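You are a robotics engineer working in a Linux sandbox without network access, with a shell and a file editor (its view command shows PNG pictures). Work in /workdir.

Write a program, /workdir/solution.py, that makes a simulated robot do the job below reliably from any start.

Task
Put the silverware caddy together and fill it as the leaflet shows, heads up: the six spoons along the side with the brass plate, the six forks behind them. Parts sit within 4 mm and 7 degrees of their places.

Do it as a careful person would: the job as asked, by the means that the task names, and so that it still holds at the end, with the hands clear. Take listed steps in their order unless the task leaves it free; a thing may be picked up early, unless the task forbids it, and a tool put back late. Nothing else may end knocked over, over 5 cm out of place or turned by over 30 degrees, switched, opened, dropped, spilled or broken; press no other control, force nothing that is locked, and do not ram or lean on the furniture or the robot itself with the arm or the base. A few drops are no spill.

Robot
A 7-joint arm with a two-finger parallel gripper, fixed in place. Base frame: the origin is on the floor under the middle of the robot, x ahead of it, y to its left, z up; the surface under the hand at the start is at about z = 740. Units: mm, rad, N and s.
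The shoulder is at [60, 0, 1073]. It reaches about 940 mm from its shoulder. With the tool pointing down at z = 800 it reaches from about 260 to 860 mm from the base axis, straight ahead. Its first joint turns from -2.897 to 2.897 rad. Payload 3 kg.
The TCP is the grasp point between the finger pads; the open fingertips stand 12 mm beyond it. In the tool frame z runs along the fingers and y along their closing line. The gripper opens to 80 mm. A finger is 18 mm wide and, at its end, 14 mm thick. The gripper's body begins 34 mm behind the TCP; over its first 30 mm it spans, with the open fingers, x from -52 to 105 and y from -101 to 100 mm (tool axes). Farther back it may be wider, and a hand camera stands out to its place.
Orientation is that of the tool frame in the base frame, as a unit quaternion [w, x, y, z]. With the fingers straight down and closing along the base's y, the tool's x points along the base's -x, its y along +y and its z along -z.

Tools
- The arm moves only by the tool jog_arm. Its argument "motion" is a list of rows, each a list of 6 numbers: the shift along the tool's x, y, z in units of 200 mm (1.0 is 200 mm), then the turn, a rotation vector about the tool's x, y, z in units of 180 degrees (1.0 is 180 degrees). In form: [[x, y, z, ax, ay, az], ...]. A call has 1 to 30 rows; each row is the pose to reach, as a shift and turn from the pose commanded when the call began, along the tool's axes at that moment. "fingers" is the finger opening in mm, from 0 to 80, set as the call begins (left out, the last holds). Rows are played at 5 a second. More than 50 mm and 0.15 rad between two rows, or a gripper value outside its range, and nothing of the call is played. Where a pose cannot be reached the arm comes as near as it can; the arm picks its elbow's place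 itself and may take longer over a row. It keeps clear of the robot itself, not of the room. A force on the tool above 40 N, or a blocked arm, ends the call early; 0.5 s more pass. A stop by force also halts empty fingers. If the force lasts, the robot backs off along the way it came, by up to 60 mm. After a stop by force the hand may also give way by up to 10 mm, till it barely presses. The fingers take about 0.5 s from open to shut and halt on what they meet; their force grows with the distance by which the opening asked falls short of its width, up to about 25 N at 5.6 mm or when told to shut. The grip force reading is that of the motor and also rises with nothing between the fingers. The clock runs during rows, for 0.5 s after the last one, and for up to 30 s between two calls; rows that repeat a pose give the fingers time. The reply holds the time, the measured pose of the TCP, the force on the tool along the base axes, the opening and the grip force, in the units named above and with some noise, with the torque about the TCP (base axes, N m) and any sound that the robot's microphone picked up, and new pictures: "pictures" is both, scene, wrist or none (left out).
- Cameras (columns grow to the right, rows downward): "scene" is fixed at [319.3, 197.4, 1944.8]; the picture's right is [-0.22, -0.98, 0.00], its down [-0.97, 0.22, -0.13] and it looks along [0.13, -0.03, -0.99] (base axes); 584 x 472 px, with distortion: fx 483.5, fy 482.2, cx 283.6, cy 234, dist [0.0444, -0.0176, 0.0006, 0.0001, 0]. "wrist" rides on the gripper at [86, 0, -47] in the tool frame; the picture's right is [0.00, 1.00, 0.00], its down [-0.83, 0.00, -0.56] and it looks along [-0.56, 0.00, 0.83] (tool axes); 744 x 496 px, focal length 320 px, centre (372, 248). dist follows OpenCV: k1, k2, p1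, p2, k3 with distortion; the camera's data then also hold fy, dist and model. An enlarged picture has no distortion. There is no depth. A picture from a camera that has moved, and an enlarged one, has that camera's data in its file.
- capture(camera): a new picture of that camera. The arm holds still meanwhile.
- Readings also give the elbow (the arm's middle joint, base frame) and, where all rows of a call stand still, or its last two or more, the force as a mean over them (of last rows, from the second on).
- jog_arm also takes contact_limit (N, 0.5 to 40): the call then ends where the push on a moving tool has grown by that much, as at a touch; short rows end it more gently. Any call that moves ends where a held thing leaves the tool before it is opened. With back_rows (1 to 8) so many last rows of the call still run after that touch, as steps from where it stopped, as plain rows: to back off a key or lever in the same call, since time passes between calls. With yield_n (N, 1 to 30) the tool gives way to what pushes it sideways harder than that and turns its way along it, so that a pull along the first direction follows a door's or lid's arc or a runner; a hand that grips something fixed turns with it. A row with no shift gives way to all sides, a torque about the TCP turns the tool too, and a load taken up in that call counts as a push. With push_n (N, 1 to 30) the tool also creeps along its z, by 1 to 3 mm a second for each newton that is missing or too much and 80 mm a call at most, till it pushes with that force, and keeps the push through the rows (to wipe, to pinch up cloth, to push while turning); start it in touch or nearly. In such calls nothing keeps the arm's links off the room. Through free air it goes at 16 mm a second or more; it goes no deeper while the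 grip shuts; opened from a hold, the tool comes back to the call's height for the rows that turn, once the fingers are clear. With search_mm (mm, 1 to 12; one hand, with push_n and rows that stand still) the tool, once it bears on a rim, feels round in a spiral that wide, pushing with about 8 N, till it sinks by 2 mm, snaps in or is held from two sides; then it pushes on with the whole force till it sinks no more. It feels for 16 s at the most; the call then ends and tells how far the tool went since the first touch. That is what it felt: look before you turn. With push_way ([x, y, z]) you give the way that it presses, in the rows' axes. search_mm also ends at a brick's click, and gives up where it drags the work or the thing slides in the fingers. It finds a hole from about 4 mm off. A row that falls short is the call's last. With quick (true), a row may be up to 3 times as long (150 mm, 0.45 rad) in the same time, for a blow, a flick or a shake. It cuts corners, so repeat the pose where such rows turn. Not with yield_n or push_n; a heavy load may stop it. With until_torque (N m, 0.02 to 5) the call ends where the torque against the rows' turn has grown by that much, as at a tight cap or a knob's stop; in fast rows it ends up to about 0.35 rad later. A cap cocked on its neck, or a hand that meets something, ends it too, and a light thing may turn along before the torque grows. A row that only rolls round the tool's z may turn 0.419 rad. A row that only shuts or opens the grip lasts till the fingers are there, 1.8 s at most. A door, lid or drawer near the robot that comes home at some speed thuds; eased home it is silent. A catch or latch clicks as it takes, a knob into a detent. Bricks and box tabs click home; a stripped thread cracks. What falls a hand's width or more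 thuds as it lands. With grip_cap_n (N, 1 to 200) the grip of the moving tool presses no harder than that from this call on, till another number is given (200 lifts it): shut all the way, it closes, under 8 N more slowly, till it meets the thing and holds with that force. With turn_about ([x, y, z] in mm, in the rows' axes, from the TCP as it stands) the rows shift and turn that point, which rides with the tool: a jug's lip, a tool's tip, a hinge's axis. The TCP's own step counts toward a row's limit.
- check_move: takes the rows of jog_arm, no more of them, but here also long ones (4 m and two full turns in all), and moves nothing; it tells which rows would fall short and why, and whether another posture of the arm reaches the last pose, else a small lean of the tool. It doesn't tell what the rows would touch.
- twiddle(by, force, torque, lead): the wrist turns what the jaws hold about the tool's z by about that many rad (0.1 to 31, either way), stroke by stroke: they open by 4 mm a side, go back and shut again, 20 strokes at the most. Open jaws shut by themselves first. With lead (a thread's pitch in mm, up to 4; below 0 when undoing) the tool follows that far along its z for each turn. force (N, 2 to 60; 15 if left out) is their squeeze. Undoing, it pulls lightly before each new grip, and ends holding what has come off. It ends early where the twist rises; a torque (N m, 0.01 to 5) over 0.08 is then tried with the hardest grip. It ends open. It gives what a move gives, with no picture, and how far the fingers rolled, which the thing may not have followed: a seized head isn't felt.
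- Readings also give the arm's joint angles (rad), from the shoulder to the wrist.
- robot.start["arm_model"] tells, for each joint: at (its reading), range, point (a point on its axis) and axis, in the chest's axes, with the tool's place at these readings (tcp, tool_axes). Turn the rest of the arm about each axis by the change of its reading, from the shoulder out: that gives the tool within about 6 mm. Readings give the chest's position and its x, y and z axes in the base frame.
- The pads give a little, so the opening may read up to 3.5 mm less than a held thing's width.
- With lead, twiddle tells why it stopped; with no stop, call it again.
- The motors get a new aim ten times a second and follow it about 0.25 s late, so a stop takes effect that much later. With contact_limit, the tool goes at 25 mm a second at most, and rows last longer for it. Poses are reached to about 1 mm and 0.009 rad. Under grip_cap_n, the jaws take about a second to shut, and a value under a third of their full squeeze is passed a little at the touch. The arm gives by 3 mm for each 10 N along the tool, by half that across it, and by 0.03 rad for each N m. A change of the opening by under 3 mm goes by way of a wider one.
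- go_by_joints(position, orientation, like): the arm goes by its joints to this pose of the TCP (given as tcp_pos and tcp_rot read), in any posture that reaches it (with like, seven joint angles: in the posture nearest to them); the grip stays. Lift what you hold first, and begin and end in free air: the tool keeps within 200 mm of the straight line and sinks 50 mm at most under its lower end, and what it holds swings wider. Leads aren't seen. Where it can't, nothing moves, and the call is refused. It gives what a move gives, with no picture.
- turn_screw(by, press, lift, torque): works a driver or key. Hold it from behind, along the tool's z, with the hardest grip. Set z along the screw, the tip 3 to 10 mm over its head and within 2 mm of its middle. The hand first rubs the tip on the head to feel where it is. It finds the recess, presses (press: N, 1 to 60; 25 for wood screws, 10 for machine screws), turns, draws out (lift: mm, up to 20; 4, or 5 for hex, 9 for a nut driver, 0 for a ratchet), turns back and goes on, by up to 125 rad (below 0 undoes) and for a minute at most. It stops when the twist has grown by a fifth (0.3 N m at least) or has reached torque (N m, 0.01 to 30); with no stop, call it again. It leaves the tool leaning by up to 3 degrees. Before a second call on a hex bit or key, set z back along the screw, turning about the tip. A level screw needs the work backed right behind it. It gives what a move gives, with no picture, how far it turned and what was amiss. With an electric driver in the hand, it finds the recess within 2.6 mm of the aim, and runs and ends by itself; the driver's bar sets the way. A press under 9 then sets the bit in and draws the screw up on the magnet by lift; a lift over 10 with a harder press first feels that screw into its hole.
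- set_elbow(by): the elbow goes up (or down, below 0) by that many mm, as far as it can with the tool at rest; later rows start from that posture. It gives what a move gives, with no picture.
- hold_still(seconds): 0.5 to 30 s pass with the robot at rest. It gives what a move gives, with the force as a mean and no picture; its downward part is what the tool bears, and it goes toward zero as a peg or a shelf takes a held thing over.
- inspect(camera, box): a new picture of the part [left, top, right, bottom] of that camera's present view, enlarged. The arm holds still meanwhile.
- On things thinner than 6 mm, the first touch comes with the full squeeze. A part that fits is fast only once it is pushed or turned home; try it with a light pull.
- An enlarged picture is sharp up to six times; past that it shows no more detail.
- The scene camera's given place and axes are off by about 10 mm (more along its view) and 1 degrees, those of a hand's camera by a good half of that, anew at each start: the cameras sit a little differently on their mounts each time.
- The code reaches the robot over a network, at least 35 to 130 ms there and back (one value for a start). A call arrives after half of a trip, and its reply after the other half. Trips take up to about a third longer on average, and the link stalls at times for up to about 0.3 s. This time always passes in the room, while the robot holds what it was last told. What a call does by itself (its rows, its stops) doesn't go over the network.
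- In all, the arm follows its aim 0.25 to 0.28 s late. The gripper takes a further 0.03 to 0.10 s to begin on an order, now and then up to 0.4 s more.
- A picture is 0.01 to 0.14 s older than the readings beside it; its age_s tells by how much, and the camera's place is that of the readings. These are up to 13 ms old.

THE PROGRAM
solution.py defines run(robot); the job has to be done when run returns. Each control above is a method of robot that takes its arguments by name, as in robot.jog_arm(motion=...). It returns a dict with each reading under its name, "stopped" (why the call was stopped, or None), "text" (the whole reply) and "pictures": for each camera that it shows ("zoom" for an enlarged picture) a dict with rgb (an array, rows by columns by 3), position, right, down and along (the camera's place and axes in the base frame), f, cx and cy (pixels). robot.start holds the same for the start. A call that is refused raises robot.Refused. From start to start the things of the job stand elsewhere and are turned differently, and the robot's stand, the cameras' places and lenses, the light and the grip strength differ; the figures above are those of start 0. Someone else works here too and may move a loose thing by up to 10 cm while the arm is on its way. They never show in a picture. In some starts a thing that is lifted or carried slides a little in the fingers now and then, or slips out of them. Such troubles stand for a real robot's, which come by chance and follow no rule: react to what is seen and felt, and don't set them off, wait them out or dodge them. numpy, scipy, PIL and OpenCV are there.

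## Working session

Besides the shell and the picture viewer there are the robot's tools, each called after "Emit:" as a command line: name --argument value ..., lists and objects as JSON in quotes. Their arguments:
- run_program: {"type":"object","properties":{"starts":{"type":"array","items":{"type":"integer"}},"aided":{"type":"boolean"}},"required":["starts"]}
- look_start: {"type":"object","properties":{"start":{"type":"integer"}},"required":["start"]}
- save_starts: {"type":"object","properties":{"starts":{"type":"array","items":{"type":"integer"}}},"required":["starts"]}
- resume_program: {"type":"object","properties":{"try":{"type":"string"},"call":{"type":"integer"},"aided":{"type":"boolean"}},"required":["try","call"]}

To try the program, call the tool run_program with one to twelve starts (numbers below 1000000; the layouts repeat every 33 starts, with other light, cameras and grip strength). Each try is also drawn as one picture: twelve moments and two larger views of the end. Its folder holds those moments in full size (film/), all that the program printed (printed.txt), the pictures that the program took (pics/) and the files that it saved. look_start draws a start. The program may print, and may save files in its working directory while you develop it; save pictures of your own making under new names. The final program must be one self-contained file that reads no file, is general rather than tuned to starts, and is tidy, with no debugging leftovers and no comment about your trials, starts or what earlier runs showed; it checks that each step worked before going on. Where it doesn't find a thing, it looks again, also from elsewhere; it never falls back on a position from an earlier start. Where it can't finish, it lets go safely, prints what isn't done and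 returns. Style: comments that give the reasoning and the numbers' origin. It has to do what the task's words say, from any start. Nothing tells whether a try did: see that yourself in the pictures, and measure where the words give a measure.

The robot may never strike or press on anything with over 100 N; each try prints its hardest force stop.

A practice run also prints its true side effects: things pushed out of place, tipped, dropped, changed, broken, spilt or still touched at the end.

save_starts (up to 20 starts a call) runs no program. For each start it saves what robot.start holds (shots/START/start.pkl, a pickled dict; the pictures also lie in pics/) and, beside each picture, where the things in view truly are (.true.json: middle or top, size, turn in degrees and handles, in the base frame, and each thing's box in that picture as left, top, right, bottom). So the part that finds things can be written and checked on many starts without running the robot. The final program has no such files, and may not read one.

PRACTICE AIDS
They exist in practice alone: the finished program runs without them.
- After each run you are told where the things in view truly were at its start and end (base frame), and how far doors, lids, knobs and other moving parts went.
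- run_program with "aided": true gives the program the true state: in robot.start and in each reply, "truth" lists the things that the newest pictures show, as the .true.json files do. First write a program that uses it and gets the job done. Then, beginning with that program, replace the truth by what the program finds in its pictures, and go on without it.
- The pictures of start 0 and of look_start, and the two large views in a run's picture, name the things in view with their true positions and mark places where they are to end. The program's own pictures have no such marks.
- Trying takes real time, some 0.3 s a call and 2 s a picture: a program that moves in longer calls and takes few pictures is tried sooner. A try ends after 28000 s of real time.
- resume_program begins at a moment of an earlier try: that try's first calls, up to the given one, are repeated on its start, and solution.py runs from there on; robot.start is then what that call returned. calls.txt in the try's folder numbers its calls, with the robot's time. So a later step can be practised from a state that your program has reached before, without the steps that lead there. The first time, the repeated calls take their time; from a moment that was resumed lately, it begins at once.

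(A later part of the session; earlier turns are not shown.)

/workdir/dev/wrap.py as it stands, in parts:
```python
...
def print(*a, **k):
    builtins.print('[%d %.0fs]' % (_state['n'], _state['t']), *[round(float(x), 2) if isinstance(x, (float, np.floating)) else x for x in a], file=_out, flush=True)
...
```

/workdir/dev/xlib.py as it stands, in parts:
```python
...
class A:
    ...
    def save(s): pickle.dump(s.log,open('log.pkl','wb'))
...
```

Emit:
run_program --starts '[571,574,600,601,602,603,604,605,606,607,608,609]'

```text
start 571: the program ran to its end; ended at 1351 s after 506 calls; force stops 0; side effects: none; picture: runs/057_start571/film.png
truly, at the start (base frame, mm): slate caddy base middle [464.0, 563.0, 753.0], turned -53.0 degrees; pine tree end middle [271.0, 523.0, 813.0], turned -54.0 degrees; pine tree end middle [325.0, 381.0, 813.0], turned -12.0 degrees; caddy rail middle [222.0, 622.0, 746.0], turned 46.0 degrees; caddy rail middle [519.0, 313.0, 746.0], turned 46.0 degrees; bistro fork middle [133.0, 614.0, 747.0], turned -47.0 degrees; bistro fork middle [110.0, 655.0, 747.0], turned -43.0 degrees; bistro fork middle [84.0, 689.0, 747.0], turned -45.0 degrees; bistro fork middle [45.0, 711.0, 747.0], turned -46.0 degrees; bistro fork middle [14.0, 751.0, 747.0], turned -43.0 degrees; bistro fork middle [1.0, 842.0, 747.0], turned -57.0 degrees; bistro spoon middle [518.0, 235.0, 747.0], turned -46.0 degrees; bistro spoon middle [552.0, 209.0, 747.0], turned -43.0 degrees; bistro spoon middle [591.0, 179.0, 747.0], turned -45.0 degrees; bistro spoon middle [618.0, 135.0, 747.0], turned -46.0 degrees; bistro spoon middle [652.0, 109.0, 747.0], turned -43.0 degrees
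truly, at the end (base frame, mm): slate caddy base middle [464.0, 563.0, 753.0], turned -53.0 degrees; pine tree end middle [376.0, 680.0, 818.0], turned -142.0 degrees; pine tree end middle [554.0, 446.0, 818.0], turned 37.0 degrees; caddy rail middle [438.0, 542.0, 824.0], turned 127.0 degrees; caddy rail middle [492.0, 584.0, 824.0], turned 127.0 degrees; bistro fork middle [559.0, 496.0, 850.0], turned -53.0 degrees; bistro fork middle [532.0, 531.0, 850.0], turned -53.0 degrees; bistro fork middle [506.0, 566.0, 850.0], turned -53.0 degrees; bistro fork middle [478.0, 602.0, 850.0], turned -53.0 degrees; bistro fork middle [453.0, 635.0, 850.0], turned -53.0 degrees; bistro fork middle [425.0, 670.0, 850.0], turned -53.0 degrees; bistro spoon middle [505.0, 456.0, 847.0], turned -52.0 degrees; bistro spoon middle [476.0, 490.0, 847.0], turned -53.0 degrees; bistro spoon middle [450.0, 525.0, 847.0], turned -53.0 degrees; bistro spoon middle [425.0, 560.0, 847.0], turned -53.0 degrees; bistro spoon middle [398.0, 594.0, 847.0], turned -53.0 degrees
The caddy is built and filled.

start 574: the program ran to its end; ended at 1446 s after 543 calls; force stops 0; side effects: none; picture: runs/057_start574/film.png
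truly, at the start (base frame, mm): slate caddy base middle [524.0, 409.0, 753.0], turned 118.0 degrees; pine tree end middle [339.0, 360.0, 813.0], turned -49.0 degrees; pine tree end middle [463.0, 219.0, 813.0], turned -23.0 degrees; caddy rail middle [329.0, 516.0, 746.0], turned 45.0 degrees; caddy rail middle [629.0, 216.0, 746.0], turned 45.0 degrees; bistro fork middle [248.0, 515.0, 747.0], turned -43.0 degrees; bistro fork middle [214.0, 546.0, 747.0], turned -43.0 degrees; bistro fork middle [190.0, 583.0, 747.0], turned -45.0 degrees; bistro fork middle [152.0, 605.0, 747.0], turned -46.0 degrees; bistro fork middle [120.0, 645.0, 747.0], turned -43.0 degrees; bistro fork middle [88.0, 739.0, 747.0], turned -36.0 degrees; bistro spoon middle [623.0, 137.0, 747.0], turned -46.0 degrees; bistro spoon middle [658.0, 103.0, 747.0], turned -43.0 degrees; bistro spoon middle [697.0, 72.0, 747.0], turned -45.0 degrees; bistro spoon middle [724.0, 29.0, 747.0], turned -46.0 degrees; bistro spoon middle [758.0, 3.0, 747.0], turned -43.0 degrees
truly, at the end (base frame, mm): slate caddy base middle [524.0, 409.0, 753.0], turned 118.0 degrees; pine tree end middle [455.0, 539.0, 818.0], turned -152.0 degrees; pine tree end middle [593.0, 279.0, 818.0], turned 28.0 degrees; caddy rail middle [494.0, 394.0, 824.0], turned 118.0 degrees; caddy rail middle [554.0, 426.0, 824.0], turned 118.0 degrees; bistro fork middle [546.0, 297.0, 850.0], turned 119.0 degrees; bistro fork middle [525.0, 336.0, 850.0], turned 118.0 degrees; bistro fork middle [506.0, 375.0, 850.0], turned 118.0 degrees; bistro fork middle [483.0, 413.0, 850.0], turned 118.0 degrees; bistro fork middle [461.0, 452.0, 850.0], turned 118.0 degrees; bistro fork middle [441.0, 489.0, 850.0], turned 118.0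 degrees; bistro spoon middle [503.0, 523.0, 847.0], turned 118.0 degrees; bistro spoon middle [523.0, 483.0, 847.0], turned 118.0 degrees; bistro spoon middle [544.0, 446.0, 847.0], turned 118.0 degrees; bistro spoon middle [565.0, 405.0, 847.0], turned 118.0 degrees; bistro spoon middle [587.0, 367.0, 847.0], turned 118.0 degrees
The caddy is built and filled.

start 600: the program ran to its end; ended at 1466 s after 543 calls; force stops 0; side effects: none; picture: runs/057_start600/film.png
truly, at the start (base frame, mm): slate caddy base middle [416.0, 521.0, 753.0], turned -16.0 degrees; pine tree end middle [248.0, 413.0, 813.0], turned -19.0 degrees; pine tree end middle [346.0, 324.0, 813.0], turned -36.0 degrees; caddy rail middle [223.0, 622.0, 746.0], turned 45.0 degrees; caddy rail middle [521.0, 316.0, 746.0], turned 44.0 degrees; bistro fork middle [162.0, 624.0, 747.0], turned -45.0 degrees; bistro fork middle [124.0, 659.0, 747.0], turned -41.0 degrees; bistro fork middle [72.0, 678.0, 747.0], turned -45.0 degrees; bistro fork middle [46.0, 711.0, 747.0], turned -47.0 degrees; bistro fork middle [14.0, 751.0, 747.0], turned -43.0 degrees; bistro fork middle [18.0, 836.0, 747.0], turned -54.0 degrees; bistro spoon middle [518.0, 235.0, 747.0], turned -47.0 degrees; bistro spoon middle [552.0, 209.0, 747.0], turned -43.0 degrees; bistro spoon middle [591.0, 178.0, 747.0], turned -45.0 degrees; bistro spoon middle [618.0, 135.0, 747.0], turned -47.0 degrees; bistro spoon middle [652.0, 109.0, 747.0], turned -43.0 degrees
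truly, at the end (base frame, mm): slate caddy base middle [416.0, 521.0, 753.0], turned -16.0 degrees; pine tree end middle [275.0, 562.0, 818.0], turned -106.0 degrees; pine tree end middle [557.0, 480.0, 818.0], turned -106.0 degrees; caddy rail middle [426.0, 553.0, 824.0], turned 164.0 degrees; caddy rail middle [407.0, 488.0, 824.0], turned 164.0 degrees; bistro fork middle [322.0, 584.0, 850.0], turned -17.0 degrees; bistro fork middle [363.0, 572.0, 850.0], turned -16.0 degrees; bistro fork middle [405.0, 559.0, 850.0], turned -16.0 degrees; bistro fork middle [446.0, 548.0, 850.0], turned -17.0 degrees; bistro fork middle [490.0, 533.0, 850.0], turned -16.0 degrees; bistro fork middle [532.0, 523.0, 850.0], turned -16.0 degrees; bistro spoon middle [300.0, 518.0, 847.0], turned -15.0 degrees; bistro spoon middle [344.0, 506.0, 847.0], turned -17.0 degrees; bistro spoon middle [386.0, 495.0, 847.0], turned -16.0 degrees; bistro spoon middle [428.0, 482.0, 847.0], turned -16.0 degrees; bistro spoon middle [469.0, 471.0, 847.0], turned -16.0 degrees
The caddy is built and filled.

start 601: the program ran to its end; ended at 1439 s after 508 calls; force stops 0; side effects: none; picture: runs/057_start601/film.png
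truly, at the start (base frame, mm): slate caddy base middle [533.0, 499.0, 753.0], turned -43.0 degrees; pine tree end middle [363.0, 477.0, 813.0], turned -60.0 degrees; pine tree end middle [501.0, 316.0, 813.0], turned -58.0 degrees; caddy rail middle [358.0, 624.0, 746.0], turned 44.0 degrees; caddy rail middle [668.0, 333.0, 746.0], turned 44.0 degrees; bistro fork middle [282.0, 616.0, 747.0], turned -47.0 degrees; bistro fork middle [251.0, 655.0, 747.0], turned -43.0 degrees; bistro fork middle [226.0, 689.0, 747.0], turned -45.0 degrees; bistro fork middle [187.0, 711.0, 747.0], turned -47.0 degrees; bistro fork middle [156.0, 751.0, 747.0], turned -43.0 degrees; bistro fork middle [114.0, 822.0, 747.0], turned -29.0 degrees; bistro spoon middle [659.0, 235.0, 747.0], turned -47.0 degrees; bistro spoon middle [694.0, 209.0, 747.0], turned -43.0 degrees; bistro spoon middle [733.0, 178.0, 747.0], turned -45.0 degrees; bistro spoon middle [759.0, 135.0, 747.0], turned -47.0 degrees; bistro spoon middle [793.0, 109.0, 747.0], turned -43.0 degrees
truly, at the end (base frame, mm): slate caddy base middle [533.0, 499.0, 753.0], turned -43.0 degrees; pine tree end middle [425.0, 599.0, 818.0], turned -132.0 degrees; pine tree end middle [641.0, 400.0, 818.0], turned -133.0 degrees; caddy rail middle [510.0, 475.0, 824.0], turned 137.0 degrees; caddy rail middle [556.0, 525.0, 824.0], turned 137.0 degrees; bistro fork middle [637.0, 450.0, 850.0], turned -43.0 degrees; bistro fork middle [605.0, 481.0, 850.0], turned -43.0 degrees; bistro fork middle [573.0, 510.0, 850.0], turned -43.0 degrees; bistro fork middle [539.0, 539.0, 850.0], turned -43.0 degrees; bistro fork middle [507.0, 568.0, 850.0], turned -43.0 degrees; bistro fork middle [476.0, 599.0, 850.0], turned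 -43.0 degrees; bistro spoon middle [591.0, 400.0, 847.0], turned -42.0 degrees; bistro spoon middle [559.0, 429.0, 847.0], turned -42.0 degrees; bistro spoon middle [525.0, 459.0, 847.0], turned -42.0 degrees; bistro spoon middle [493.0, 488.0, 847.0], turned -43.0 degrees; bistro spoon middle [462.0, 519.0, 847.0], turned -42.0 degrees
The caddy is built and filled.

start 602: the program ran to its end; ended at 1545 s after 573 calls; force stops 0; side effects: none; picture: runs/057_start602/film.png
truly, at the start (base frame, mm): slate caddy base middle [538.0, 498.0, 753.0], turned -46.0 degrees; pine tree end middle [363.0, 421.0, 813.0], turned -40.0 degrees; pine tree end middle [514.0, 328.0, 813.0], turned -51.0 degrees; caddy rail middle [361.0, 611.0, 746.0], turned 48.0 degrees; caddy rail middle [664.0, 322.0, 746.0], turned 45.0 degrees; bistro fork middle [275.0, 607.0, 747.0], turned -50.0 degrees; bistro fork middle [251.0, 655.0, 747.0], turned -43.0 degrees; bistro fork middle [226.0, 689.0, 747.0], turned -45.0 degrees; bistro fork middle [187.0, 711.0, 747.0], turned -47.0 degrees; bistro fork middle [177.0, 770.0, 747.0], turned -46.0 degrees; bistro fork middle [91.0, 813.0, 747.0], turned -58.0 degrees; bistro spoon middle [651.0, 238.0, 747.0], turned -46.0 degrees; bistro spoon middle [690.0, 205.0, 747.0], turned -44.0 degrees; bistro spoon middle [733.0, 178.0, 747.0], turned -45.0 degrees; bistro spoon middle [759.0, 135.0, 747.0], turned -47.0 degrees; bistro spoon middle [793.0, 109.0, 747.0], turned -43.0 degrees
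truly, at the end (base frame, mm): slate caddy base middle [538.0, 498.0, 753.0], turned -46.0 degrees; pine tree end middle [436.0, 604.0, 818.0], turned -136.0 degrees; pine tree end middle [640.0, 392.0, 818.0], turned -136.0 degrees; caddy rail middle [563.0, 521.0, 824.0], turned 134.0 degrees; caddy rail middle [514.0, 474.0, 824.0], turned 134.0 degrees; bistro fork middle [638.0, 443.0, 850.0], turned -46.0 degrees; bistro fork middle [609.0, 473.0, 850.0], turned -46.0 degrees; bistro fork middle [578.0, 505.0, 850.0], turned -46.0 degrees; bistro fork middle [547.0, 537.0, 850.0], turned -46.0 degrees; bistro fork middle [517.0, 569.0, 850.0], turned -46.0 degrees; bistro fork middle [486.0, 599.0, 850.0], turned -46.0 degrees; bistro spoon middle [591.0, 396.0, 847.0], turned -46.0 degrees; bistro spoon middle [560.0, 428.0, 847.0], turned -46.0 degrees; bistro spoon middle [530.0, 458.0, 847.0], turned -46.0 degrees; bistro spoon middle [497.0, 491.0, 847.0], turned -46.0 degrees; bistro spoon middle [467.0, 520.0, 847.0], turned -46.0 degrees
Trouble: the fork stood beside its socket.
The caddy is built and filled.

start 603: the program ran to its end; ended at 1405 s after 520 calls; force stops 0; side effects: none; picture: runs/057_start603/film.png
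truly, at the start (base frame, mm): slate caddy base middle [441.0, 484.0, 753.0], turned -51.0 degrees; pine tree end middle [267.0, 453.0, 813.0], turned -69.0 degrees; pine tree end middle [391.0, 292.0, 813.0], turned -10.0 degrees; caddy rail middle [258.0, 586.0, 746.0], turned 45.0 degrees; caddy rail middle [556.0, 294.0, 746.0], turned 49.0 degrees; bistro fork middle [179.0, 579.0, 747.0], turned -43.0 degrees; bistro fork middle [147.0, 623.0, 747.0], turned -44.0 degrees; bistro fork middle [119.0, 654.0, 747.0], turned -45.0 degrees; bistro fork middle [66.0, 662.0, 747.0], turned -47.0 degrees; bistro fork middle [50.0, 715.0, 747.0], turned -43.0 degrees; bistro fork middle [64.0, 824.0, 747.0], turned -40.0 degrees; bistro spoon middle [553.0, 199.0, 747.0], turned -46.0 degrees; bistro spoon middle [587.0, 174.0, 747.0], turned -43.0 degrees; bistro spoon middle [627.0, 143.0, 747.0], turned -45.0 degrees; bistro spoon middle [653.0, 100.0, 747.0], turned -46.0 degrees; bistro spoon middle [687.0, 74.0, 747.0], turned -43.0 degrees
truly, at the end (base frame, mm): slate caddy base middle [441.0, 484.0, 753.0], turned -51.0 degrees; pine tree end middle [348.0, 597.0, 818.0], turned -140.0 degrees; pine tree end middle [534.0, 370.0, 818.0], turned 40.0 degrees; caddy rail middle [467.0, 505.0, 824.0], turned 129.0 degrees; caddy rail middle [416.0, 462.0, 824.0], turned 129.0 degrees; bistro fork middle [537.0, 421.0, 850.0], turned -50.0 degrees; bistro fork middle [509.0, 455.0, 850.0], turned -51.0 degrees; bistro fork middle [480.0, 489.0, 850.0], turned -51.0 degrees; bistro fork middle [451.0, 523.0, 850.0], turned -51.0 degrees; bistro fork middle [426.0, 557.0, 850.0], turned -50.0 degrees; bistro fork middle [397.0, 590.0, 850.0], turned -50.0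 degrees; bistro spoon middle [484.0, 378.0, 847.0], turned -50.0 degrees; bistro spoon middle [457.0, 413.0, 847.0], turned -50.0 degrees; bistro spoon middle [429.0, 445.0, 847.0], turned -51.0 degrees; bistro spoon middle [400.0, 480.0, 847.0], turned -51.0 degrees; bistro spoon middle [374.0, 513.0, 847.0], turned -51.0 degrees
The caddy is built and filled.

start 604: the program ran to its end; ended at 1515 s after 545 calls; force stops 0; side effects: none; picture: runs/057_start604/film.png
truly, at the start (base frame, mm): slate caddy base middle [464.0, 563.0, 753.0], turned -53.0 degrees; pine tree end middle [271.0, 523.0, 813.0], turned -54.0 degrees; pine tree end middle [325.0, 381.0, 813.0], turned -12.0 degrees; caddy rail middle [222.0, 622.0, 746.0], turned 46.0 degrees; caddy rail middle [519.0, 313.0, 746.0], turned 46.0 degrees; bistro fork middle [133.0, 614.0, 747.0], turned -47.0 degrees; bistro fork middle [110.0, 655.0, 747.0], turned -43.0 degrees; bistro fork middle [84.0, 689.0, 747.0], turned -45.0 degrees; bistro fork middle [45.0, 711.0, 747.0], turned -46.0 degrees; bistro fork middle [14.0, 751.0, 747.0], turned -43.0 degrees; bistro fork middle [1.0, 842.0, 747.0], turned -57.0 degrees; bistro spoon middle [518.0, 235.0, 747.0], turned -46.0 degrees; bistro spoon middle [552.0, 209.0, 747.0], turned -43.0 degrees; bistro spoon middle [591.0, 179.0, 747.0], turned -45.0 degrees; bistro spoon middle [618.0, 135.0, 747.0], turned -46.0 degrees; bistro spoon middle [652.0, 109.0, 747.0], turned -43.0 degrees
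truly, at the end (base frame, mm): slate caddy base middle [465.0, 563.0, 753.0], turned -53.0 degrees; pine tree end middle [376.0, 680.0, 818.0], turned -142.0 degrees; pine tree end middle [554.0, 446.0, 818.0], turned 38.0 degrees; caddy rail middle [439.0, 543.0, 824.0], turned 127.0 degrees; caddy rail middle [491.0, 584.0, 824.0], turned 127.0 degrees; bistro fork middle [559.0, 497.0, 850.0], turned -53.0 degrees; bistro fork middle [533.0, 531.0, 850.0], turned -53.0 degrees; bistro fork middle [503.0, 566.0, 850.0], turned -53.0 degrees; bistro fork middle [477.0, 602.0, 850.0], turned -53.0 degrees; bistro fork middle [451.0, 636.0, 850.0], turned -52.0 degrees; bistro fork middle [424.0, 672.0, 850.0], turned -53.0 degrees; bistro spoon middle [505.0, 455.0, 847.0], turned -53.0 degrees; bistro spoon middle [478.0, 491.0, 847.0], turned -52.0 degrees; bistro spoon middle [451.0, 525.0, 847.0], turned -52.0 degrees; bistro spoon middle [424.0, 560.0, 847.0], turned -52.0 degrees; bistro spoon middle [397.0, 596.0, 847.0], turned -52.0 degrees
Trouble: the end slid down between the fingers.
Trouble: the end slid down between the fingers.
The caddy is built and filled.

start 605: the program ran to its end; ended at 1575 s after 536 calls; force stops 0; side effects: none; picture: runs/057_start605/film.png
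truly, at the start (base frame, mm): slate caddy base middle [450.0, 409.0, 753.0], turned 150.0 degrees; pine tree end middle [252.0, 344.0, 813.0], turned -59.0 degrees; pine tree end middle [399.0, 244.0, 813.0], turned -38.0 degrees; caddy rail middle [310.0, 567.0, 746.0], turned 45.0 degrees; caddy rail middle [570.0, 224.0, 746.0], turned 43.0 degrees; bistro fork middle [186.0, 520.0, 747.0], turned -47.0 degrees; bistro fork middle [145.0, 549.0, 747.0], turned -43.0 degrees; bistro fork middle [119.0, 583.0, 747.0], turned -45.0 degrees; bistro fork middle [87.0, 611.0, 747.0], turned -44.0 degrees; bistro fork middle [37.0, 631.0, 747.0], turned -43.0 degrees; bistro fork middle [56.0, 752.0, 747.0], turned -42.0 degrees; bistro spoon middle [553.0, 129.0, 747.0], turned -46.0 degrees; bistro spoon middle [587.0, 103.0, 747.0], turned -43.0 degrees; bistro spoon middle [627.0, 72.0, 747.0], turned -45.0 degrees; bistro spoon middle [653.0, 29.0, 747.0], turned -46.0 degrees; bistro spoon middle [687.0, 3.0, 747.0], turned -43.0 degrees
truly, at the end (base frame, mm): slate caddy base middle [450.0, 409.0, 753.0], turned 150.0 degrees; pine tree end middle [322.0, 481.0, 818.0], turned -119.0 degrees; pine tree end middle [578.0, 336.0, 818.0], turned -119.0 degrees; caddy rail middle [467.0, 438.0, 824.0], turned 151.0 degrees; caddy rail middle [434.0, 379.0, 824.0], turned 150.0 degrees; bistro fork middle [338.0, 433.0, 850.0], turned 150.0 degrees; bistro fork middle [377.0, 412.0, 850.0], turned 150.0 degrees; bistro fork middle [415.0, 390.0, 850.0], turned 151.0 degrees; bistro fork middle [453.0, 368.0, 850.0], turned 150.0 degrees; bistro fork middle [491.0, 346.0, 850.0], turned 150.0 degrees; bistro fork middle [530.0, 323.0, 850.0], turned 150.0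 degrees; bistro spoon middle [563.0, 386.0, 847.0], turned 150.0 degrees; bistro spoon middle [524.0, 406.0, 847.0], turned 150.0 degrees; bistro spoon middle [486.0, 428.0, 847.0], turned 150.0 degrees; bistro spoon middle [448.0, 450.0, 847.0], turned 150.0 degrees; bistro spoon middle [410.0, 471.0, 847.0], turned 150.0 degrees
The caddy is built and filled.

start 606: the program ran to its end; ended at 1360 s after 508 calls; force stops 0; side effects: none; picture: runs/057_start606/film.png
truly, at the start (base frame, mm): slate caddy base middle [473.0, 511.0, 753.0], turned -43.0 degrees; pine tree end middle [311.0, 402.0, 813.0], turned -51.0 degrees; pine tree end middle [412.0, 316.0, 813.0], turned -43.0 degrees; caddy rail middle [293.0, 622.0, 746.0], turned 45.0 degrees; caddy rail middle [589.0, 318.0, 746.0], turned 42.0 degrees; bistro fork middle [276.0, 686.0, 747.0], turned -45.0 degrees; bistro fork middle [181.0, 655.0, 747.0], turned -43.0 degrees; bistro fork middle [155.0, 689.0, 747.0], turned -45.0 degrees; bistro fork middle [186.0, 787.0, 747.0], turned -46.0 degrees; bistro fork middle [85.0, 751.0, 747.0], turned -43.0 degrees; bistro fork middle [65.0, 818.0, 747.0], turned -35.0 degrees; bistro spoon middle [589.0, 235.0, 747.0], turned -47.0 degrees; bistro spoon middle [623.0, 209.0, 747.0], turned -43.0 degrees; bistro spoon middle [662.0, 178.0, 747.0], turned -45.0 degrees; bistro spoon middle [688.0, 135.0, 747.0], turned -47.0 degrees; bistro spoon middle [723.0, 109.0, 747.0], turned -43.0 degrees
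truly, at the end (base frame, mm): slate caddy base middle [473.0, 511.0, 753.0], turned -43.0 degrees; pine tree end middle [366.0, 611.0, 818.0], turned -133.0 degrees; pine tree end middle [581.0, 411.0, 818.0], turned -133.0 degrees; caddy rail middle [496.0, 536.0, 824.0], turned 137.0 degrees; caddy rail middle [451.0, 485.0, 824.0], turned 137.0 degrees; bistro fork middle [578.0, 462.0, 850.0], turned -43.0 degrees; bistro fork middle [544.0, 490.0, 850.0], turned -43.0 degrees; bistro fork middle [514.0, 521.0, 850.0], turned -43.0 degrees; bistro fork middle [447.0, 580.0, 850.0], turned -43.0 degrees; bistro fork middle [479.0, 550.0, 850.0], turned -43.0 degrees; bistro fork middle [415.0, 610.0, 850.0], turned -43.0 degrees; bistro spoon middle [531.0, 412.0, 847.0], turned -43.0 degrees; bistro spoon middle [498.0, 442.0, 847.0], turned -42.0 degrees; bistro spoon middle [466.0, 470.0, 847.0], turned -43.0 degrees; bistro spoon middle [434.0, 500.0, 847.0], turned -43.0 degrees; bistro spoon middle [402.0, 531.0, 847.0], turned -43.0 degrees
The caddy is built and filled.

start 607: the program ran to its end; ended at 1365 s after 489 calls; force stops 0; side effects: none; picture: runs/057_start607/film.png
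truly, at the start (base frame, mm): slate caddy base middle [524.0, 409.0, 753.0], turned 118.0 degrees; pine tree end middle [339.0, 360.0, 813.0], turned -49.0 degrees; pine tree end middle [463.0, 219.0, 813.0], turned -23.0 degrees; caddy rail middle [329.0, 516.0, 746.0], turned 45.0 degrees; caddy rail middle [629.0, 216.0, 746.0], turned 45.0 degrees; bistro fork middle [248.0, 515.0, 747.0], turned -43.0 degrees; bistro fork middle [214.0, 546.0, 747.0], turned -43.0 degrees; bistro fork middle [190.0, 583.0, 747.0], turned -45.0 degrees; bistro fork middle [152.0, 605.0, 747.0], turned -46.0 degrees; bistro fork middle [120.0, 645.0, 747.0], turned -43.0 degrees; bistro fork middle [88.0, 739.0, 747.0], turned -36.0 degrees; bistro spoon middle [623.0, 137.0, 747.0], turned -46.0 degrees; bistro spoon middle [658.0, 103.0, 747.0], turned -43.0 degrees; bistro spoon middle [697.0, 72.0, 747.0], turned -45.0 degrees; bistro spoon middle [724.0, 29.0, 747.0], turned -46.0 degrees; bistro spoon middle [758.0, 3.0, 747.0], turned -43.0 degrees
truly, at the end (base frame, mm): slate caddy base middle [524.0, 409.0, 753.0], turned 118.0 degrees; pine tree end middle [594.0, 280.0, 818.0], turned -152.0 degrees; pine tree end middle [454.0, 538.0, 818.0], turned 28.0 degrees; caddy rail middle [495.0, 393.0, 824.0], turned 118.0 degrees; caddy rail middle [553.0, 425.0, 824.0], turned 118.0 degrees; bistro fork middle [547.0, 295.0, 850.0], turned 118.0 degrees; bistro fork middle [525.0, 334.0, 850.0], turned 118.0 degrees; bistro fork middle [504.0, 373.0, 850.0], turned 119.0 degrees; bistro fork middle [483.0, 413.0, 850.0], turned 118.0 degrees; bistro fork middle [463.0, 452.0, 850.0], turned 118.0 degrees; bistro fork middle [442.0, 489.0, 850.0], turned 118.0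 degrees; bistro spoon middle [501.0, 522.0, 847.0], turned 119.0 degrees; bistro spoon middle [522.0, 482.0, 847.0], turned 118.0 degrees; bistro spoon middle [543.0, 445.0, 847.0], turned 119.0 degrees; bistro spoon middle [564.0, 406.0, 847.0], turned 119.0 degrees; bistro spoon middle [585.0, 367.0, 847.0], turned 118.0 degrees
The caddy is built and filled.

start 608: the program ran to its end; ended at 1354 s after 506 calls; force stops 0; side effects: none; picture: runs/057_start608/film.png
truly, at the start (base frame, mm): slate caddy base middle [572.0, 459.0, 753.0], turned -62.0 degrees; pine tree end middle [366.0, 405.0, 813.0], turned -52.0 degrees; pine tree end middle [481.0, 248.0, 813.0], turned -8.0 degrees; caddy rail middle [364.0, 551.0, 746.0], turned 45.0 degrees; caddy rail middle [664.0, 251.0, 746.0], turned 45.0 degrees; bistro fork middle [291.0, 562.0, 747.0], turned -44.0 degrees; bistro fork middle [251.0, 584.0, 747.0], turned -43.0 degrees; bistro fork middle [236.0, 630.0, 747.0], turned -45.0 degrees; bistro fork middle [187.0, 640.0, 747.0], turned -46.0 degrees; bistro fork middle [159.0, 679.0, 747.0], turned -46.0 degrees; bistro fork middle [155.0, 788.0, 747.0], turned -60.0 degrees; bistro spoon middle [659.0, 164.0, 747.0], turned -46.0 degrees; bistro spoon middle [694.0, 138.0, 747.0], turned -43.0 degrees; bistro spoon middle [733.0, 108.0, 747.0], turned -45.0 degrees; bistro spoon middle [759.0, 64.0, 747.0], turned -46.0 degrees; bistro spoon middle [793.0, 39.0, 747.0], turned -43.0 degrees
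truly, at the end (base frame, mm): slate caddy base middle [572.0, 459.0, 753.0], turned -62.0 degrees; pine tree end middle [504.0, 589.0, 818.0], turned -152.0 degrees; pine tree end middle [640.0, 329.0, 818.0], turned 28.0 degrees; caddy rail middle [543.0, 443.0, 824.0], turned 118.0 degrees; caddy rail middle [602.0, 475.0, 824.0], turned 118.0 degrees; bistro fork middle [654.0, 378.0, 850.0], turned -63.0 degrees; bistro fork middle [632.0, 417.0, 850.0], turned -63.0 degrees; bistro fork middle [612.0, 455.0, 850.0], turned -63.0 degrees; bistro fork middle [592.0, 494.0, 850.0], turned -62.0 degrees; bistro fork middle [571.0, 533.0, 850.0], turned -63.0 degrees; bistro fork middle [551.0, 572.0, 850.0], turned -62.0 degrees; bistro spoon middle [593.0, 345.0, 847.0], turned -62.0 degrees; bistro spoon middle [573.0, 385.0, 847.0], turned -62.0 degrees; bistro spoon middle [552.0, 424.0, 847.0], turned -62.0 degrees; bistro spoon middle [532.0, 462.0, 847.0], turned -62.0 degrees; bistro spoon middle [511.0, 501.0, 847.0], turned -62.0 degrees
The caddy is built and filled.

start 609: the program ran to its end; ended at 1360 s after 506 calls; force stops 0; side effects: none; picture: runs/057_start609/film.png
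truly, at the start (base frame, mm): slate caddy base middle [499.0, 448.0, 753.0], turned -48.0 degrees; pine tree end middle [340.0, 415.0, 813.0], turned -52.0 degrees; pine tree end middle [444.0, 274.0, 813.0], turned -58.0 degrees; caddy rail middle [334.0, 583.0, 746.0], turned 43.0 degrees; caddy rail middle [666.0, 319.0, 746.0], turned 45.0 degrees; bistro fork middle [267.0, 601.0, 747.0], turned -40.0 degrees; bistro fork middle [208.0, 611.0, 747.0], turned -45.0 degrees; bistro fork middle [190.0, 654.0, 747.0], turned -45.0 degrees; bistro fork middle [152.0, 676.0, 747.0], turned -46.0 degrees; bistro fork middle [120.0, 715.0, 747.0], turned -43.0 degrees; bistro fork middle [126.0, 829.0, 747.0], turned -52.0 degrees; bistro spoon middle [614.0, 193.0, 747.0], turned -47.0 degrees; bistro spoon middle [658.0, 174.0, 747.0], turned -43.0 degrees; bistro spoon middle [697.0, 143.0, 747.0], turned -45.0 degrees; bistro spoon middle [724.0, 100.0, 747.0], turned -46.0 degrees; bistro spoon middle [758.0, 74.0, 747.0], turned -43.0 degrees
truly, at the end (base frame, mm): slate caddy base middle [499.0, 448.0, 753.0], turned -48.0 degrees; pine tree end middle [400.0, 557.0, 818.0], turned -138.0 degrees; pine tree end middle [598.0, 339.0, 818.0], turned -138.0 degrees; caddy rail middle [474.0, 425.0, 824.0], turned 133.0 degrees; caddy rail middle [524.0, 471.0, 824.0], turned 132.0 degrees; bistro fork middle [599.0, 390.0, 850.0], turned -48.0 degrees; bistro fork middle [568.0, 422.0, 850.0], turned -48.0 degrees; bistro fork middle [540.0, 455.0, 850.0], turned -48.0 degrees; bistro fork middle [509.0, 486.0, 850.0], turned -48.0 degrees; bistro fork middle [480.0, 520.0, 850.0], turned -48.0 degrees; bistro fork middle [451.0, 552.0, 850.0], turned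 -48.0 degrees; bistro spoon middle [548.0, 344.0, 847.0], turned -48.0 degrees; bistro spoon middle [519.0, 375.0, 847.0], turned -47.0 degrees; bistro spoon middle [489.0, 409.0, 847.0], turned -48.0 degrees; bistro spoon middle [458.0, 442.0, 847.0], turned -47.0 degrees; bistro spoon middle [429.0, 473.0, 847.0], turned -47.0 degrees
The caddy is built and filled.
```

```bash
cd /workdir && cat dev/final_measure.py | cut -c1-220 | tail -30; ls runs/057_start602 runs/057_start602/film; python3 -c "
from PIL import Image; print(Image.open('runs/057_start602/film.png').size)"; md5sum solution.py
```

```text
import numpy as np
# base (x,y,yaw); then ends, rails, forks, spoons as told after run 046
D={22:((524,475,-52),[(435,591,-142),(615,359,-142)],[(498,454,128),(552,497,128)],[(620,410,-52),(593,443,-52),(565,479,-53),(538,512,-52),(511,550,-53),(485,582,-52)],[(565,367,-52),(539,403,-52),(511,438,-52),(483,472
23:((471,495,130),[(566,383,-139),(376,607,-139)],[(445,473,131),(497,518,130)],[(516,388,130),(488,422,130),(460,456,130),(431,489,130),(403,525,130),(372,556,131)],[(570,433,131),(540,465,131),(512,502,130),(484,535,13
24:((553,513,-57),[(473,636,-147),(633,390,-147)],[(582,532,123),(525,495,123)],[(642,441,-57),(619,478,-57),(593,514,-57),(571,551,-57),(546,588,-57),(521,624,-57)],[(584,403,-57),(561,441,-57),(537,477,-57),(512,513,-5
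25:((410,380,-43),[(304,481,-133),(518,279,-133)],[(433,405,137),(388,356,137)],[(354,479,-43),(513,329,-43),(481,360,-43),(449,390,-43),(416,420,-43),(385,450,-44)],[(467,280,-43),(435,310,-43),(402,341,-44),(371,370,-4
26:((452,422,-36),[(333,510,-126),(570,336,-126)],[(472,450,144),(431,396,144)],[(384,516,-36),(419,490,-37),(454,464,-36),(489,438,-37),(526,411,-36),(559,386,-37)],[(343,461,-36),(378,435,-36),(414,409,-36),(449,383,-3
27:((561,515,-50),[(466,628,-139),(655,403,-140)],[(535,494,130),(587,537,130)],[(658,453,-50),(629,488,-50),(602,522,-50),(575,554,-50),(546,588,-50),(516,619,-50)],[(605,410,-49),(578,444,-50),(548,477,-49),(521,510,-4
28:((461,417,-45),[(357,521,-135),(565,313,-134)],[(438,394,135),(485,441,135)],[(562,363,-45),(533,394,-45),(501,425,-45),(471,456,-45),(438,487,-45),(407,520,-45)],[(514,315,-45),(484,348,-45),(453,377,-45),(421,409,-4
29:((561,515,-33),[(438,594,-123),(685,435,-123)],[(580,544,147),(542,487,147)],[(489,604,-33),(524,579,-33),(560,556,-33),(598,531,-33),(635,508,-33),(672,485,-33)],[(450,546,-33),(487,523,-33),(525,497,-33),(562,475,-3
30:((412,516,-52),[(322,632,-142),(502,400,-142)],[(385,495,128),(439,537,128)],[(506,452,-52),(479,485,-52),(452,520,-52),(425,554,-52),(398,588,-52),(371,624,-52)],[(452,409,-52),(426,443,-52),(398,479,-52),(372,512,-5
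31:((534,487,-63),[(467,618,-153),(601,356,-153)],[(504,471,117),(563,503,117)],[(613,404,-63),(593,443,-63),(574,483,-63),(552,522,-63),(534,561,-63),(514,601,-63)],[(553,373,-63),(533,412,-63),(514,452,-63),(494,491,-6
32:((483,369,125),[(399,490,-145),(568,249,-145)],[(457,350,125),(511,389,125)],[(519,261,125),(493,296,125),(469,331,125),(443,368,125),(417,403,125),(393,438,125)],[(574,299,126),(550,335,126),(526,371,126),(497,407,12
X=(-110,-66,-22,22,66,110); P=[[(-147,0),(147,0)],[(0,34),(0,-34)],[(x,34) for x in X],[(x,-34) for x in X]]
for s,(b,*G) in D.items():
    a=np.radians(b[2]); R=np.array([[np.cos(a),np.sin(a)],[-np.sin(a),np.cos(a)]]); d=[]; t=[]
    for g,p,(off,per) in zip(G,P,((90,180),(0,180),(0,360),(0,360))):
        for x,y,w in g:
            d.append(np.linalg.norm(np.array(p)-R@[x-b[0],y-b[1]],axis=1).min()); t.append(abs((w-b[2]-off+per/2)%per-per/2))
    print(s,'worst %.1f mm, %.0f deg'%(max(d),max(t)))
runs/057_start602:
calls.txt
film
film.png
pics
printed.txt
solution.py

runs/057_start602/film:
00_0s.png
01_44s.png
02_102s.png
03_145s.png
04_242s.png
05_349s.png
06_552s.png
07_763s.png
08_939s.png
09_1100s.png
10_1358s.png
11_1545s.png
(1280, 1000)
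873ad851fc85b14b565c18613a46fb47  solution.py
```

View /workdir/runs/057_start602/film.png

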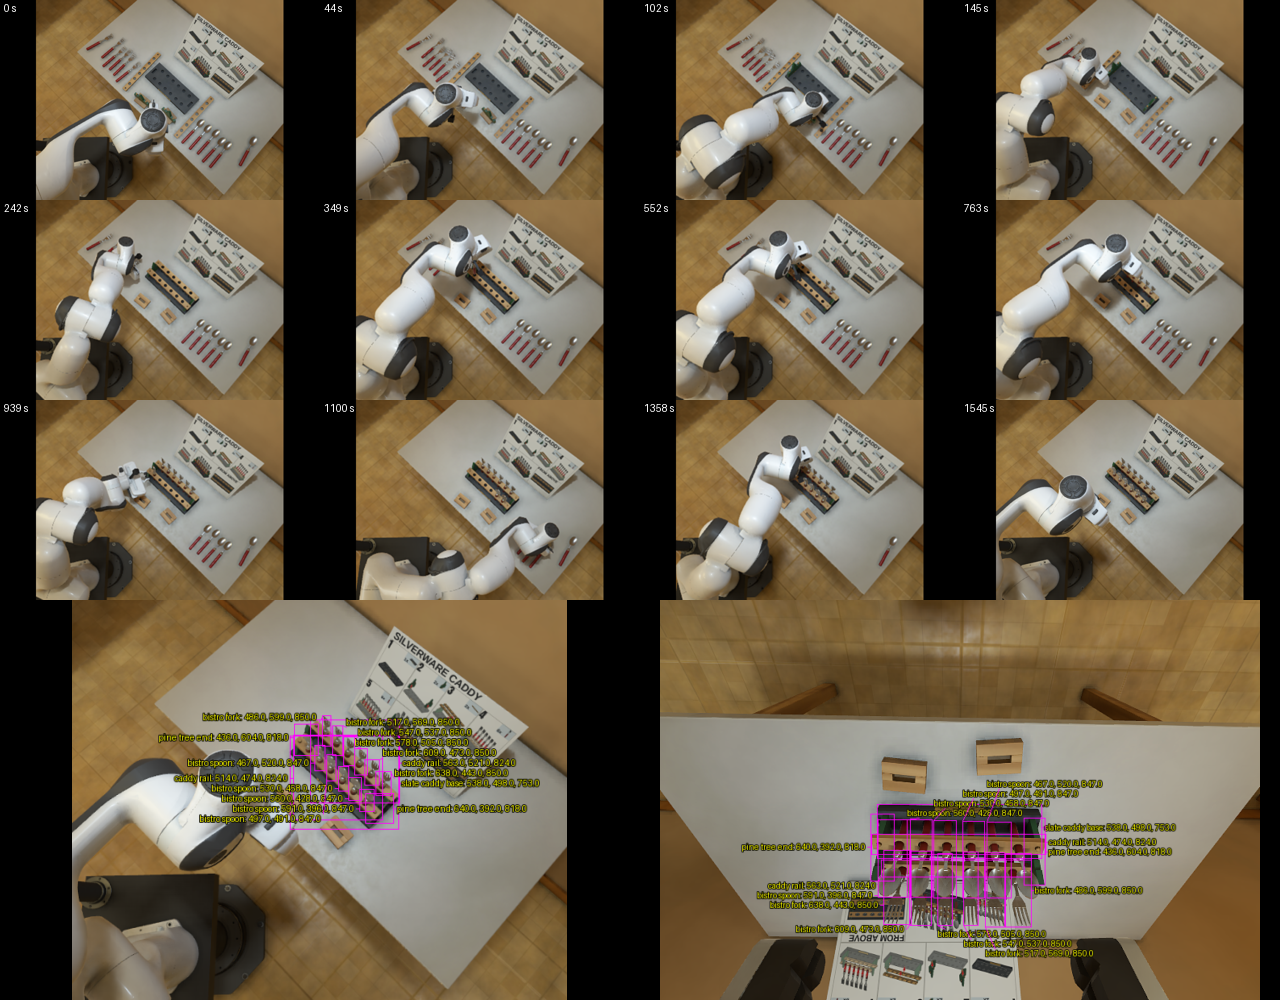

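```bash
cd /workdir && cat > dev/measure_057.py <<'E'
import numpy as np, glob
from PIL import Image, ImageDraw
D={571:((464,563,-53),[(376,680,-142),(554,446,37)],[(438,542,127),(492,584,127)],[(559,496,-53),(532,531,-53),(506,566,-53),(478,602,-53),(453,635,-53),(425,670,-53)],[(505,456,-52),(476,490,-53),(450,525,-53),(425,560,-53),(398,594,-53)]),
574:((524,409,118),[(455,539,-152),(593,279,28)],[(494,394,118),(554,426,118)],[(546,297,119),(525,336,118),(506,375,118),(483,413,118),(461,452,118),(441,489,118)],[(503,523,118),(523,483,118),(544,446,118),(565,405,118),(587,367,118)]),
600:((416,521,-16),[(275,562,-106),(557,480,-106)],[(426,553,164),(407,488,164)],[(322,584,-17),(363,572,-16),(405,559,-16),(446,548,-17),(490,533,-16),(532,523,-16)],[(300,518,-15),(344,506,-17),(386,495,-16),(428,482,-16),(469,471,-16)]),
601:((533,499,-43),[(425,599,-132),(641,400,-133)],[(510,475,137),(556,525,137)],[(637,450,-43),(605,481,-43),(573,510,-43),(539,539,-43),(507,568,-43),(476,599,-43)],[(591,400,-42),(559,429,-42),(525,459,-42),(493,488,-43),(462,519,-42)]),
602:((538,498,-46),[(436,604,-136),(640,392,-136)],[(563,521,134),(514,474,134)],[(638,443,-46),(609,473,-46),(578,505,-46),(547,537,-46),(517,569,-46),(486,599,-46)],[(591,396,-46),(560,428,-46),(530,458,-46),(497,491,-46),(467,520,-46)]),
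603:((441,484,-51),[(348,597,-140),(534,370,40)],[(467,505,129),(416,462,129)],[(537,421,-50),(509,455,-51),(480,489,-51),(451,523,-51),(426,557,-50),(397,590,-50)],[(484,378,-50),(457,413,-50),(429,445,-51),(400,480,-51),(374,513,-51)]),
604:((465,563,-53),[(376,680,-142),(554,446,38)],[(439,543,127),(491,584,127)],[(559,497,-53),(533,531,-53),(503,566,-53),(477,602,-53),(451,636,-52),(424,672,-53)],[(505,455,-53),(478,491,-52),(451,525,-52),(424,560,-52),(397,596,-52)]),
605:((450,409,150),[(322,481,-119),(578,336,-119)],[(467,438,151),(434,379,150)],[(338,433,150),(377,412,150),(415,390,151),(453,368,150),(491,346,150),(530,323,150)],[(563,386,150),(524,406,150),(486,428,150),(448,450,150),(410,471,150)]),
606:((473,511,-43),[(366,611,-133),(581,411,-133)],[(496,536,137),(451,485,137)],[(578,462,-43),(544,490,-43),(514,521,-43),(447,580,-43),(479,550,-43),(415,610,-43)],[(531,412,-43),(498,442,-42),(466,470,-43),(434,500,-43),(402,531,-43)]),
607:((524,409,118),[(594,280,-152),(454,538,28)],[(495,393,118),(553,425,118)],[(547,295,118),(525,334,118),(504,373,119),(483,413,118),(463,452,118),(442,489,118)],[(501,522,119),(522,482,118),(543,445,119),(564,406,119),(585,367,118)]),
608:((572,459,-62),[(504,589,-152),(640,329,28)],[(543,443,118),(602,475,118)],[(654,378,-63),(632,417,-63),(612,455,-63),(592,494,-62),(571,533,-63),(551,572,-62)],[(593,345,-62),(573,385,-62),(552,424,-62),(532,462,-62),(511,501,-62)]),
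609:((499,448,-48),[(400,557,-138),(598,339,-138)],[(474,425,133),(524,471,132)],[(599,390,-48),(568,422,-48),(540,455,-48),(509,486,-48),(480,520,-48),(451,552,-48)],[(548,344,-48),(519,375,-47),(489,409,-48),(458,442,-47),(429,473,-47)])}
exec('X='+open('/workdir/dev/final_measure.py').read().split('\nX=')[1])
M=Image.new('RGB',(4*480,3*400))
for i,s in enumerate(D):
    f=sorted(glob.glob(f'/workdir/runs/057_start{s}/pics/*_wrist.png'))[-1]
    im=Image.open(f).convert('RGB').crop((162,0,582,350)).resize((480,400),Image.LANCZOS); ImageDraw.Draw(im).text((5,5),str(s),fill=(0,0,255)); M.paste(im,(i%4*480,i//4*400))
M.save('/workdir/dev/ends_057.png')
E
python3 dev/measure_057.py; grep -nE "DBG|debug|truth|open\(|pickle|start [0-9]|trial" solution.py; sed -n 1,32p solution.py; cmp solution.py runs/057_start609/solution.py && echo same
```

```text
571 worst 2.4 mm, 1 deg
574 worst 2.2 mm, 1 deg
600 worst 2.8 mm, 1 deg
601 worst 2.2 mm, 1 deg
602 worst 2.0 mm, 0 deg
603 worst 2.6 mm, 1 deg
604 worst 2.4 mm, 1 deg
605 worst 2.7 mm, 1 deg
606 worst 1.8 mm, 1 deg
607 worst 1.7 mm, 1 deg
608 worst 1.1 mm, 1 deg
609 worst 1.6 mm, 1 deg
"""Build the silverware caddy and fill it, in the order of the leaflet.

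The hand camera is first calibrated on the caddy's base, which is slid a little
nearer if part of it is out of reach. Then the two ends go into the slots, the
two rails onto the pegs, the forks into the row away from the brass plate and
the spoons into the row beside it.

Cutlery lies flat but has to go in upright, and between the rows there is no
room for a level hand. So each piece is taken by its handle or neck, stood up
in a corner hole that a level hand can reach, taken again from above by its
head, and set in its place from there. That hole is the last of its row to be
filled.

Every part is looked for afresh before it is gripped, measured in the hand
before it is fitted, and looked at in its place afterwards.

Lengths are in mm. Poses are 4 x 4 matrices in the robot's base frame.
"""

import itertools

import cv2
import numpy as np
from scipy.ndimage import map_coordinates
from scipy.spatial import ConvexHull
from scipy.spatial.transform import Rotation

UP = np.array([0.0, 0.0, 1.0])


class Trouble(Exception):
    """A step did not go as planned; the message says what was seen or felt."""
same
```

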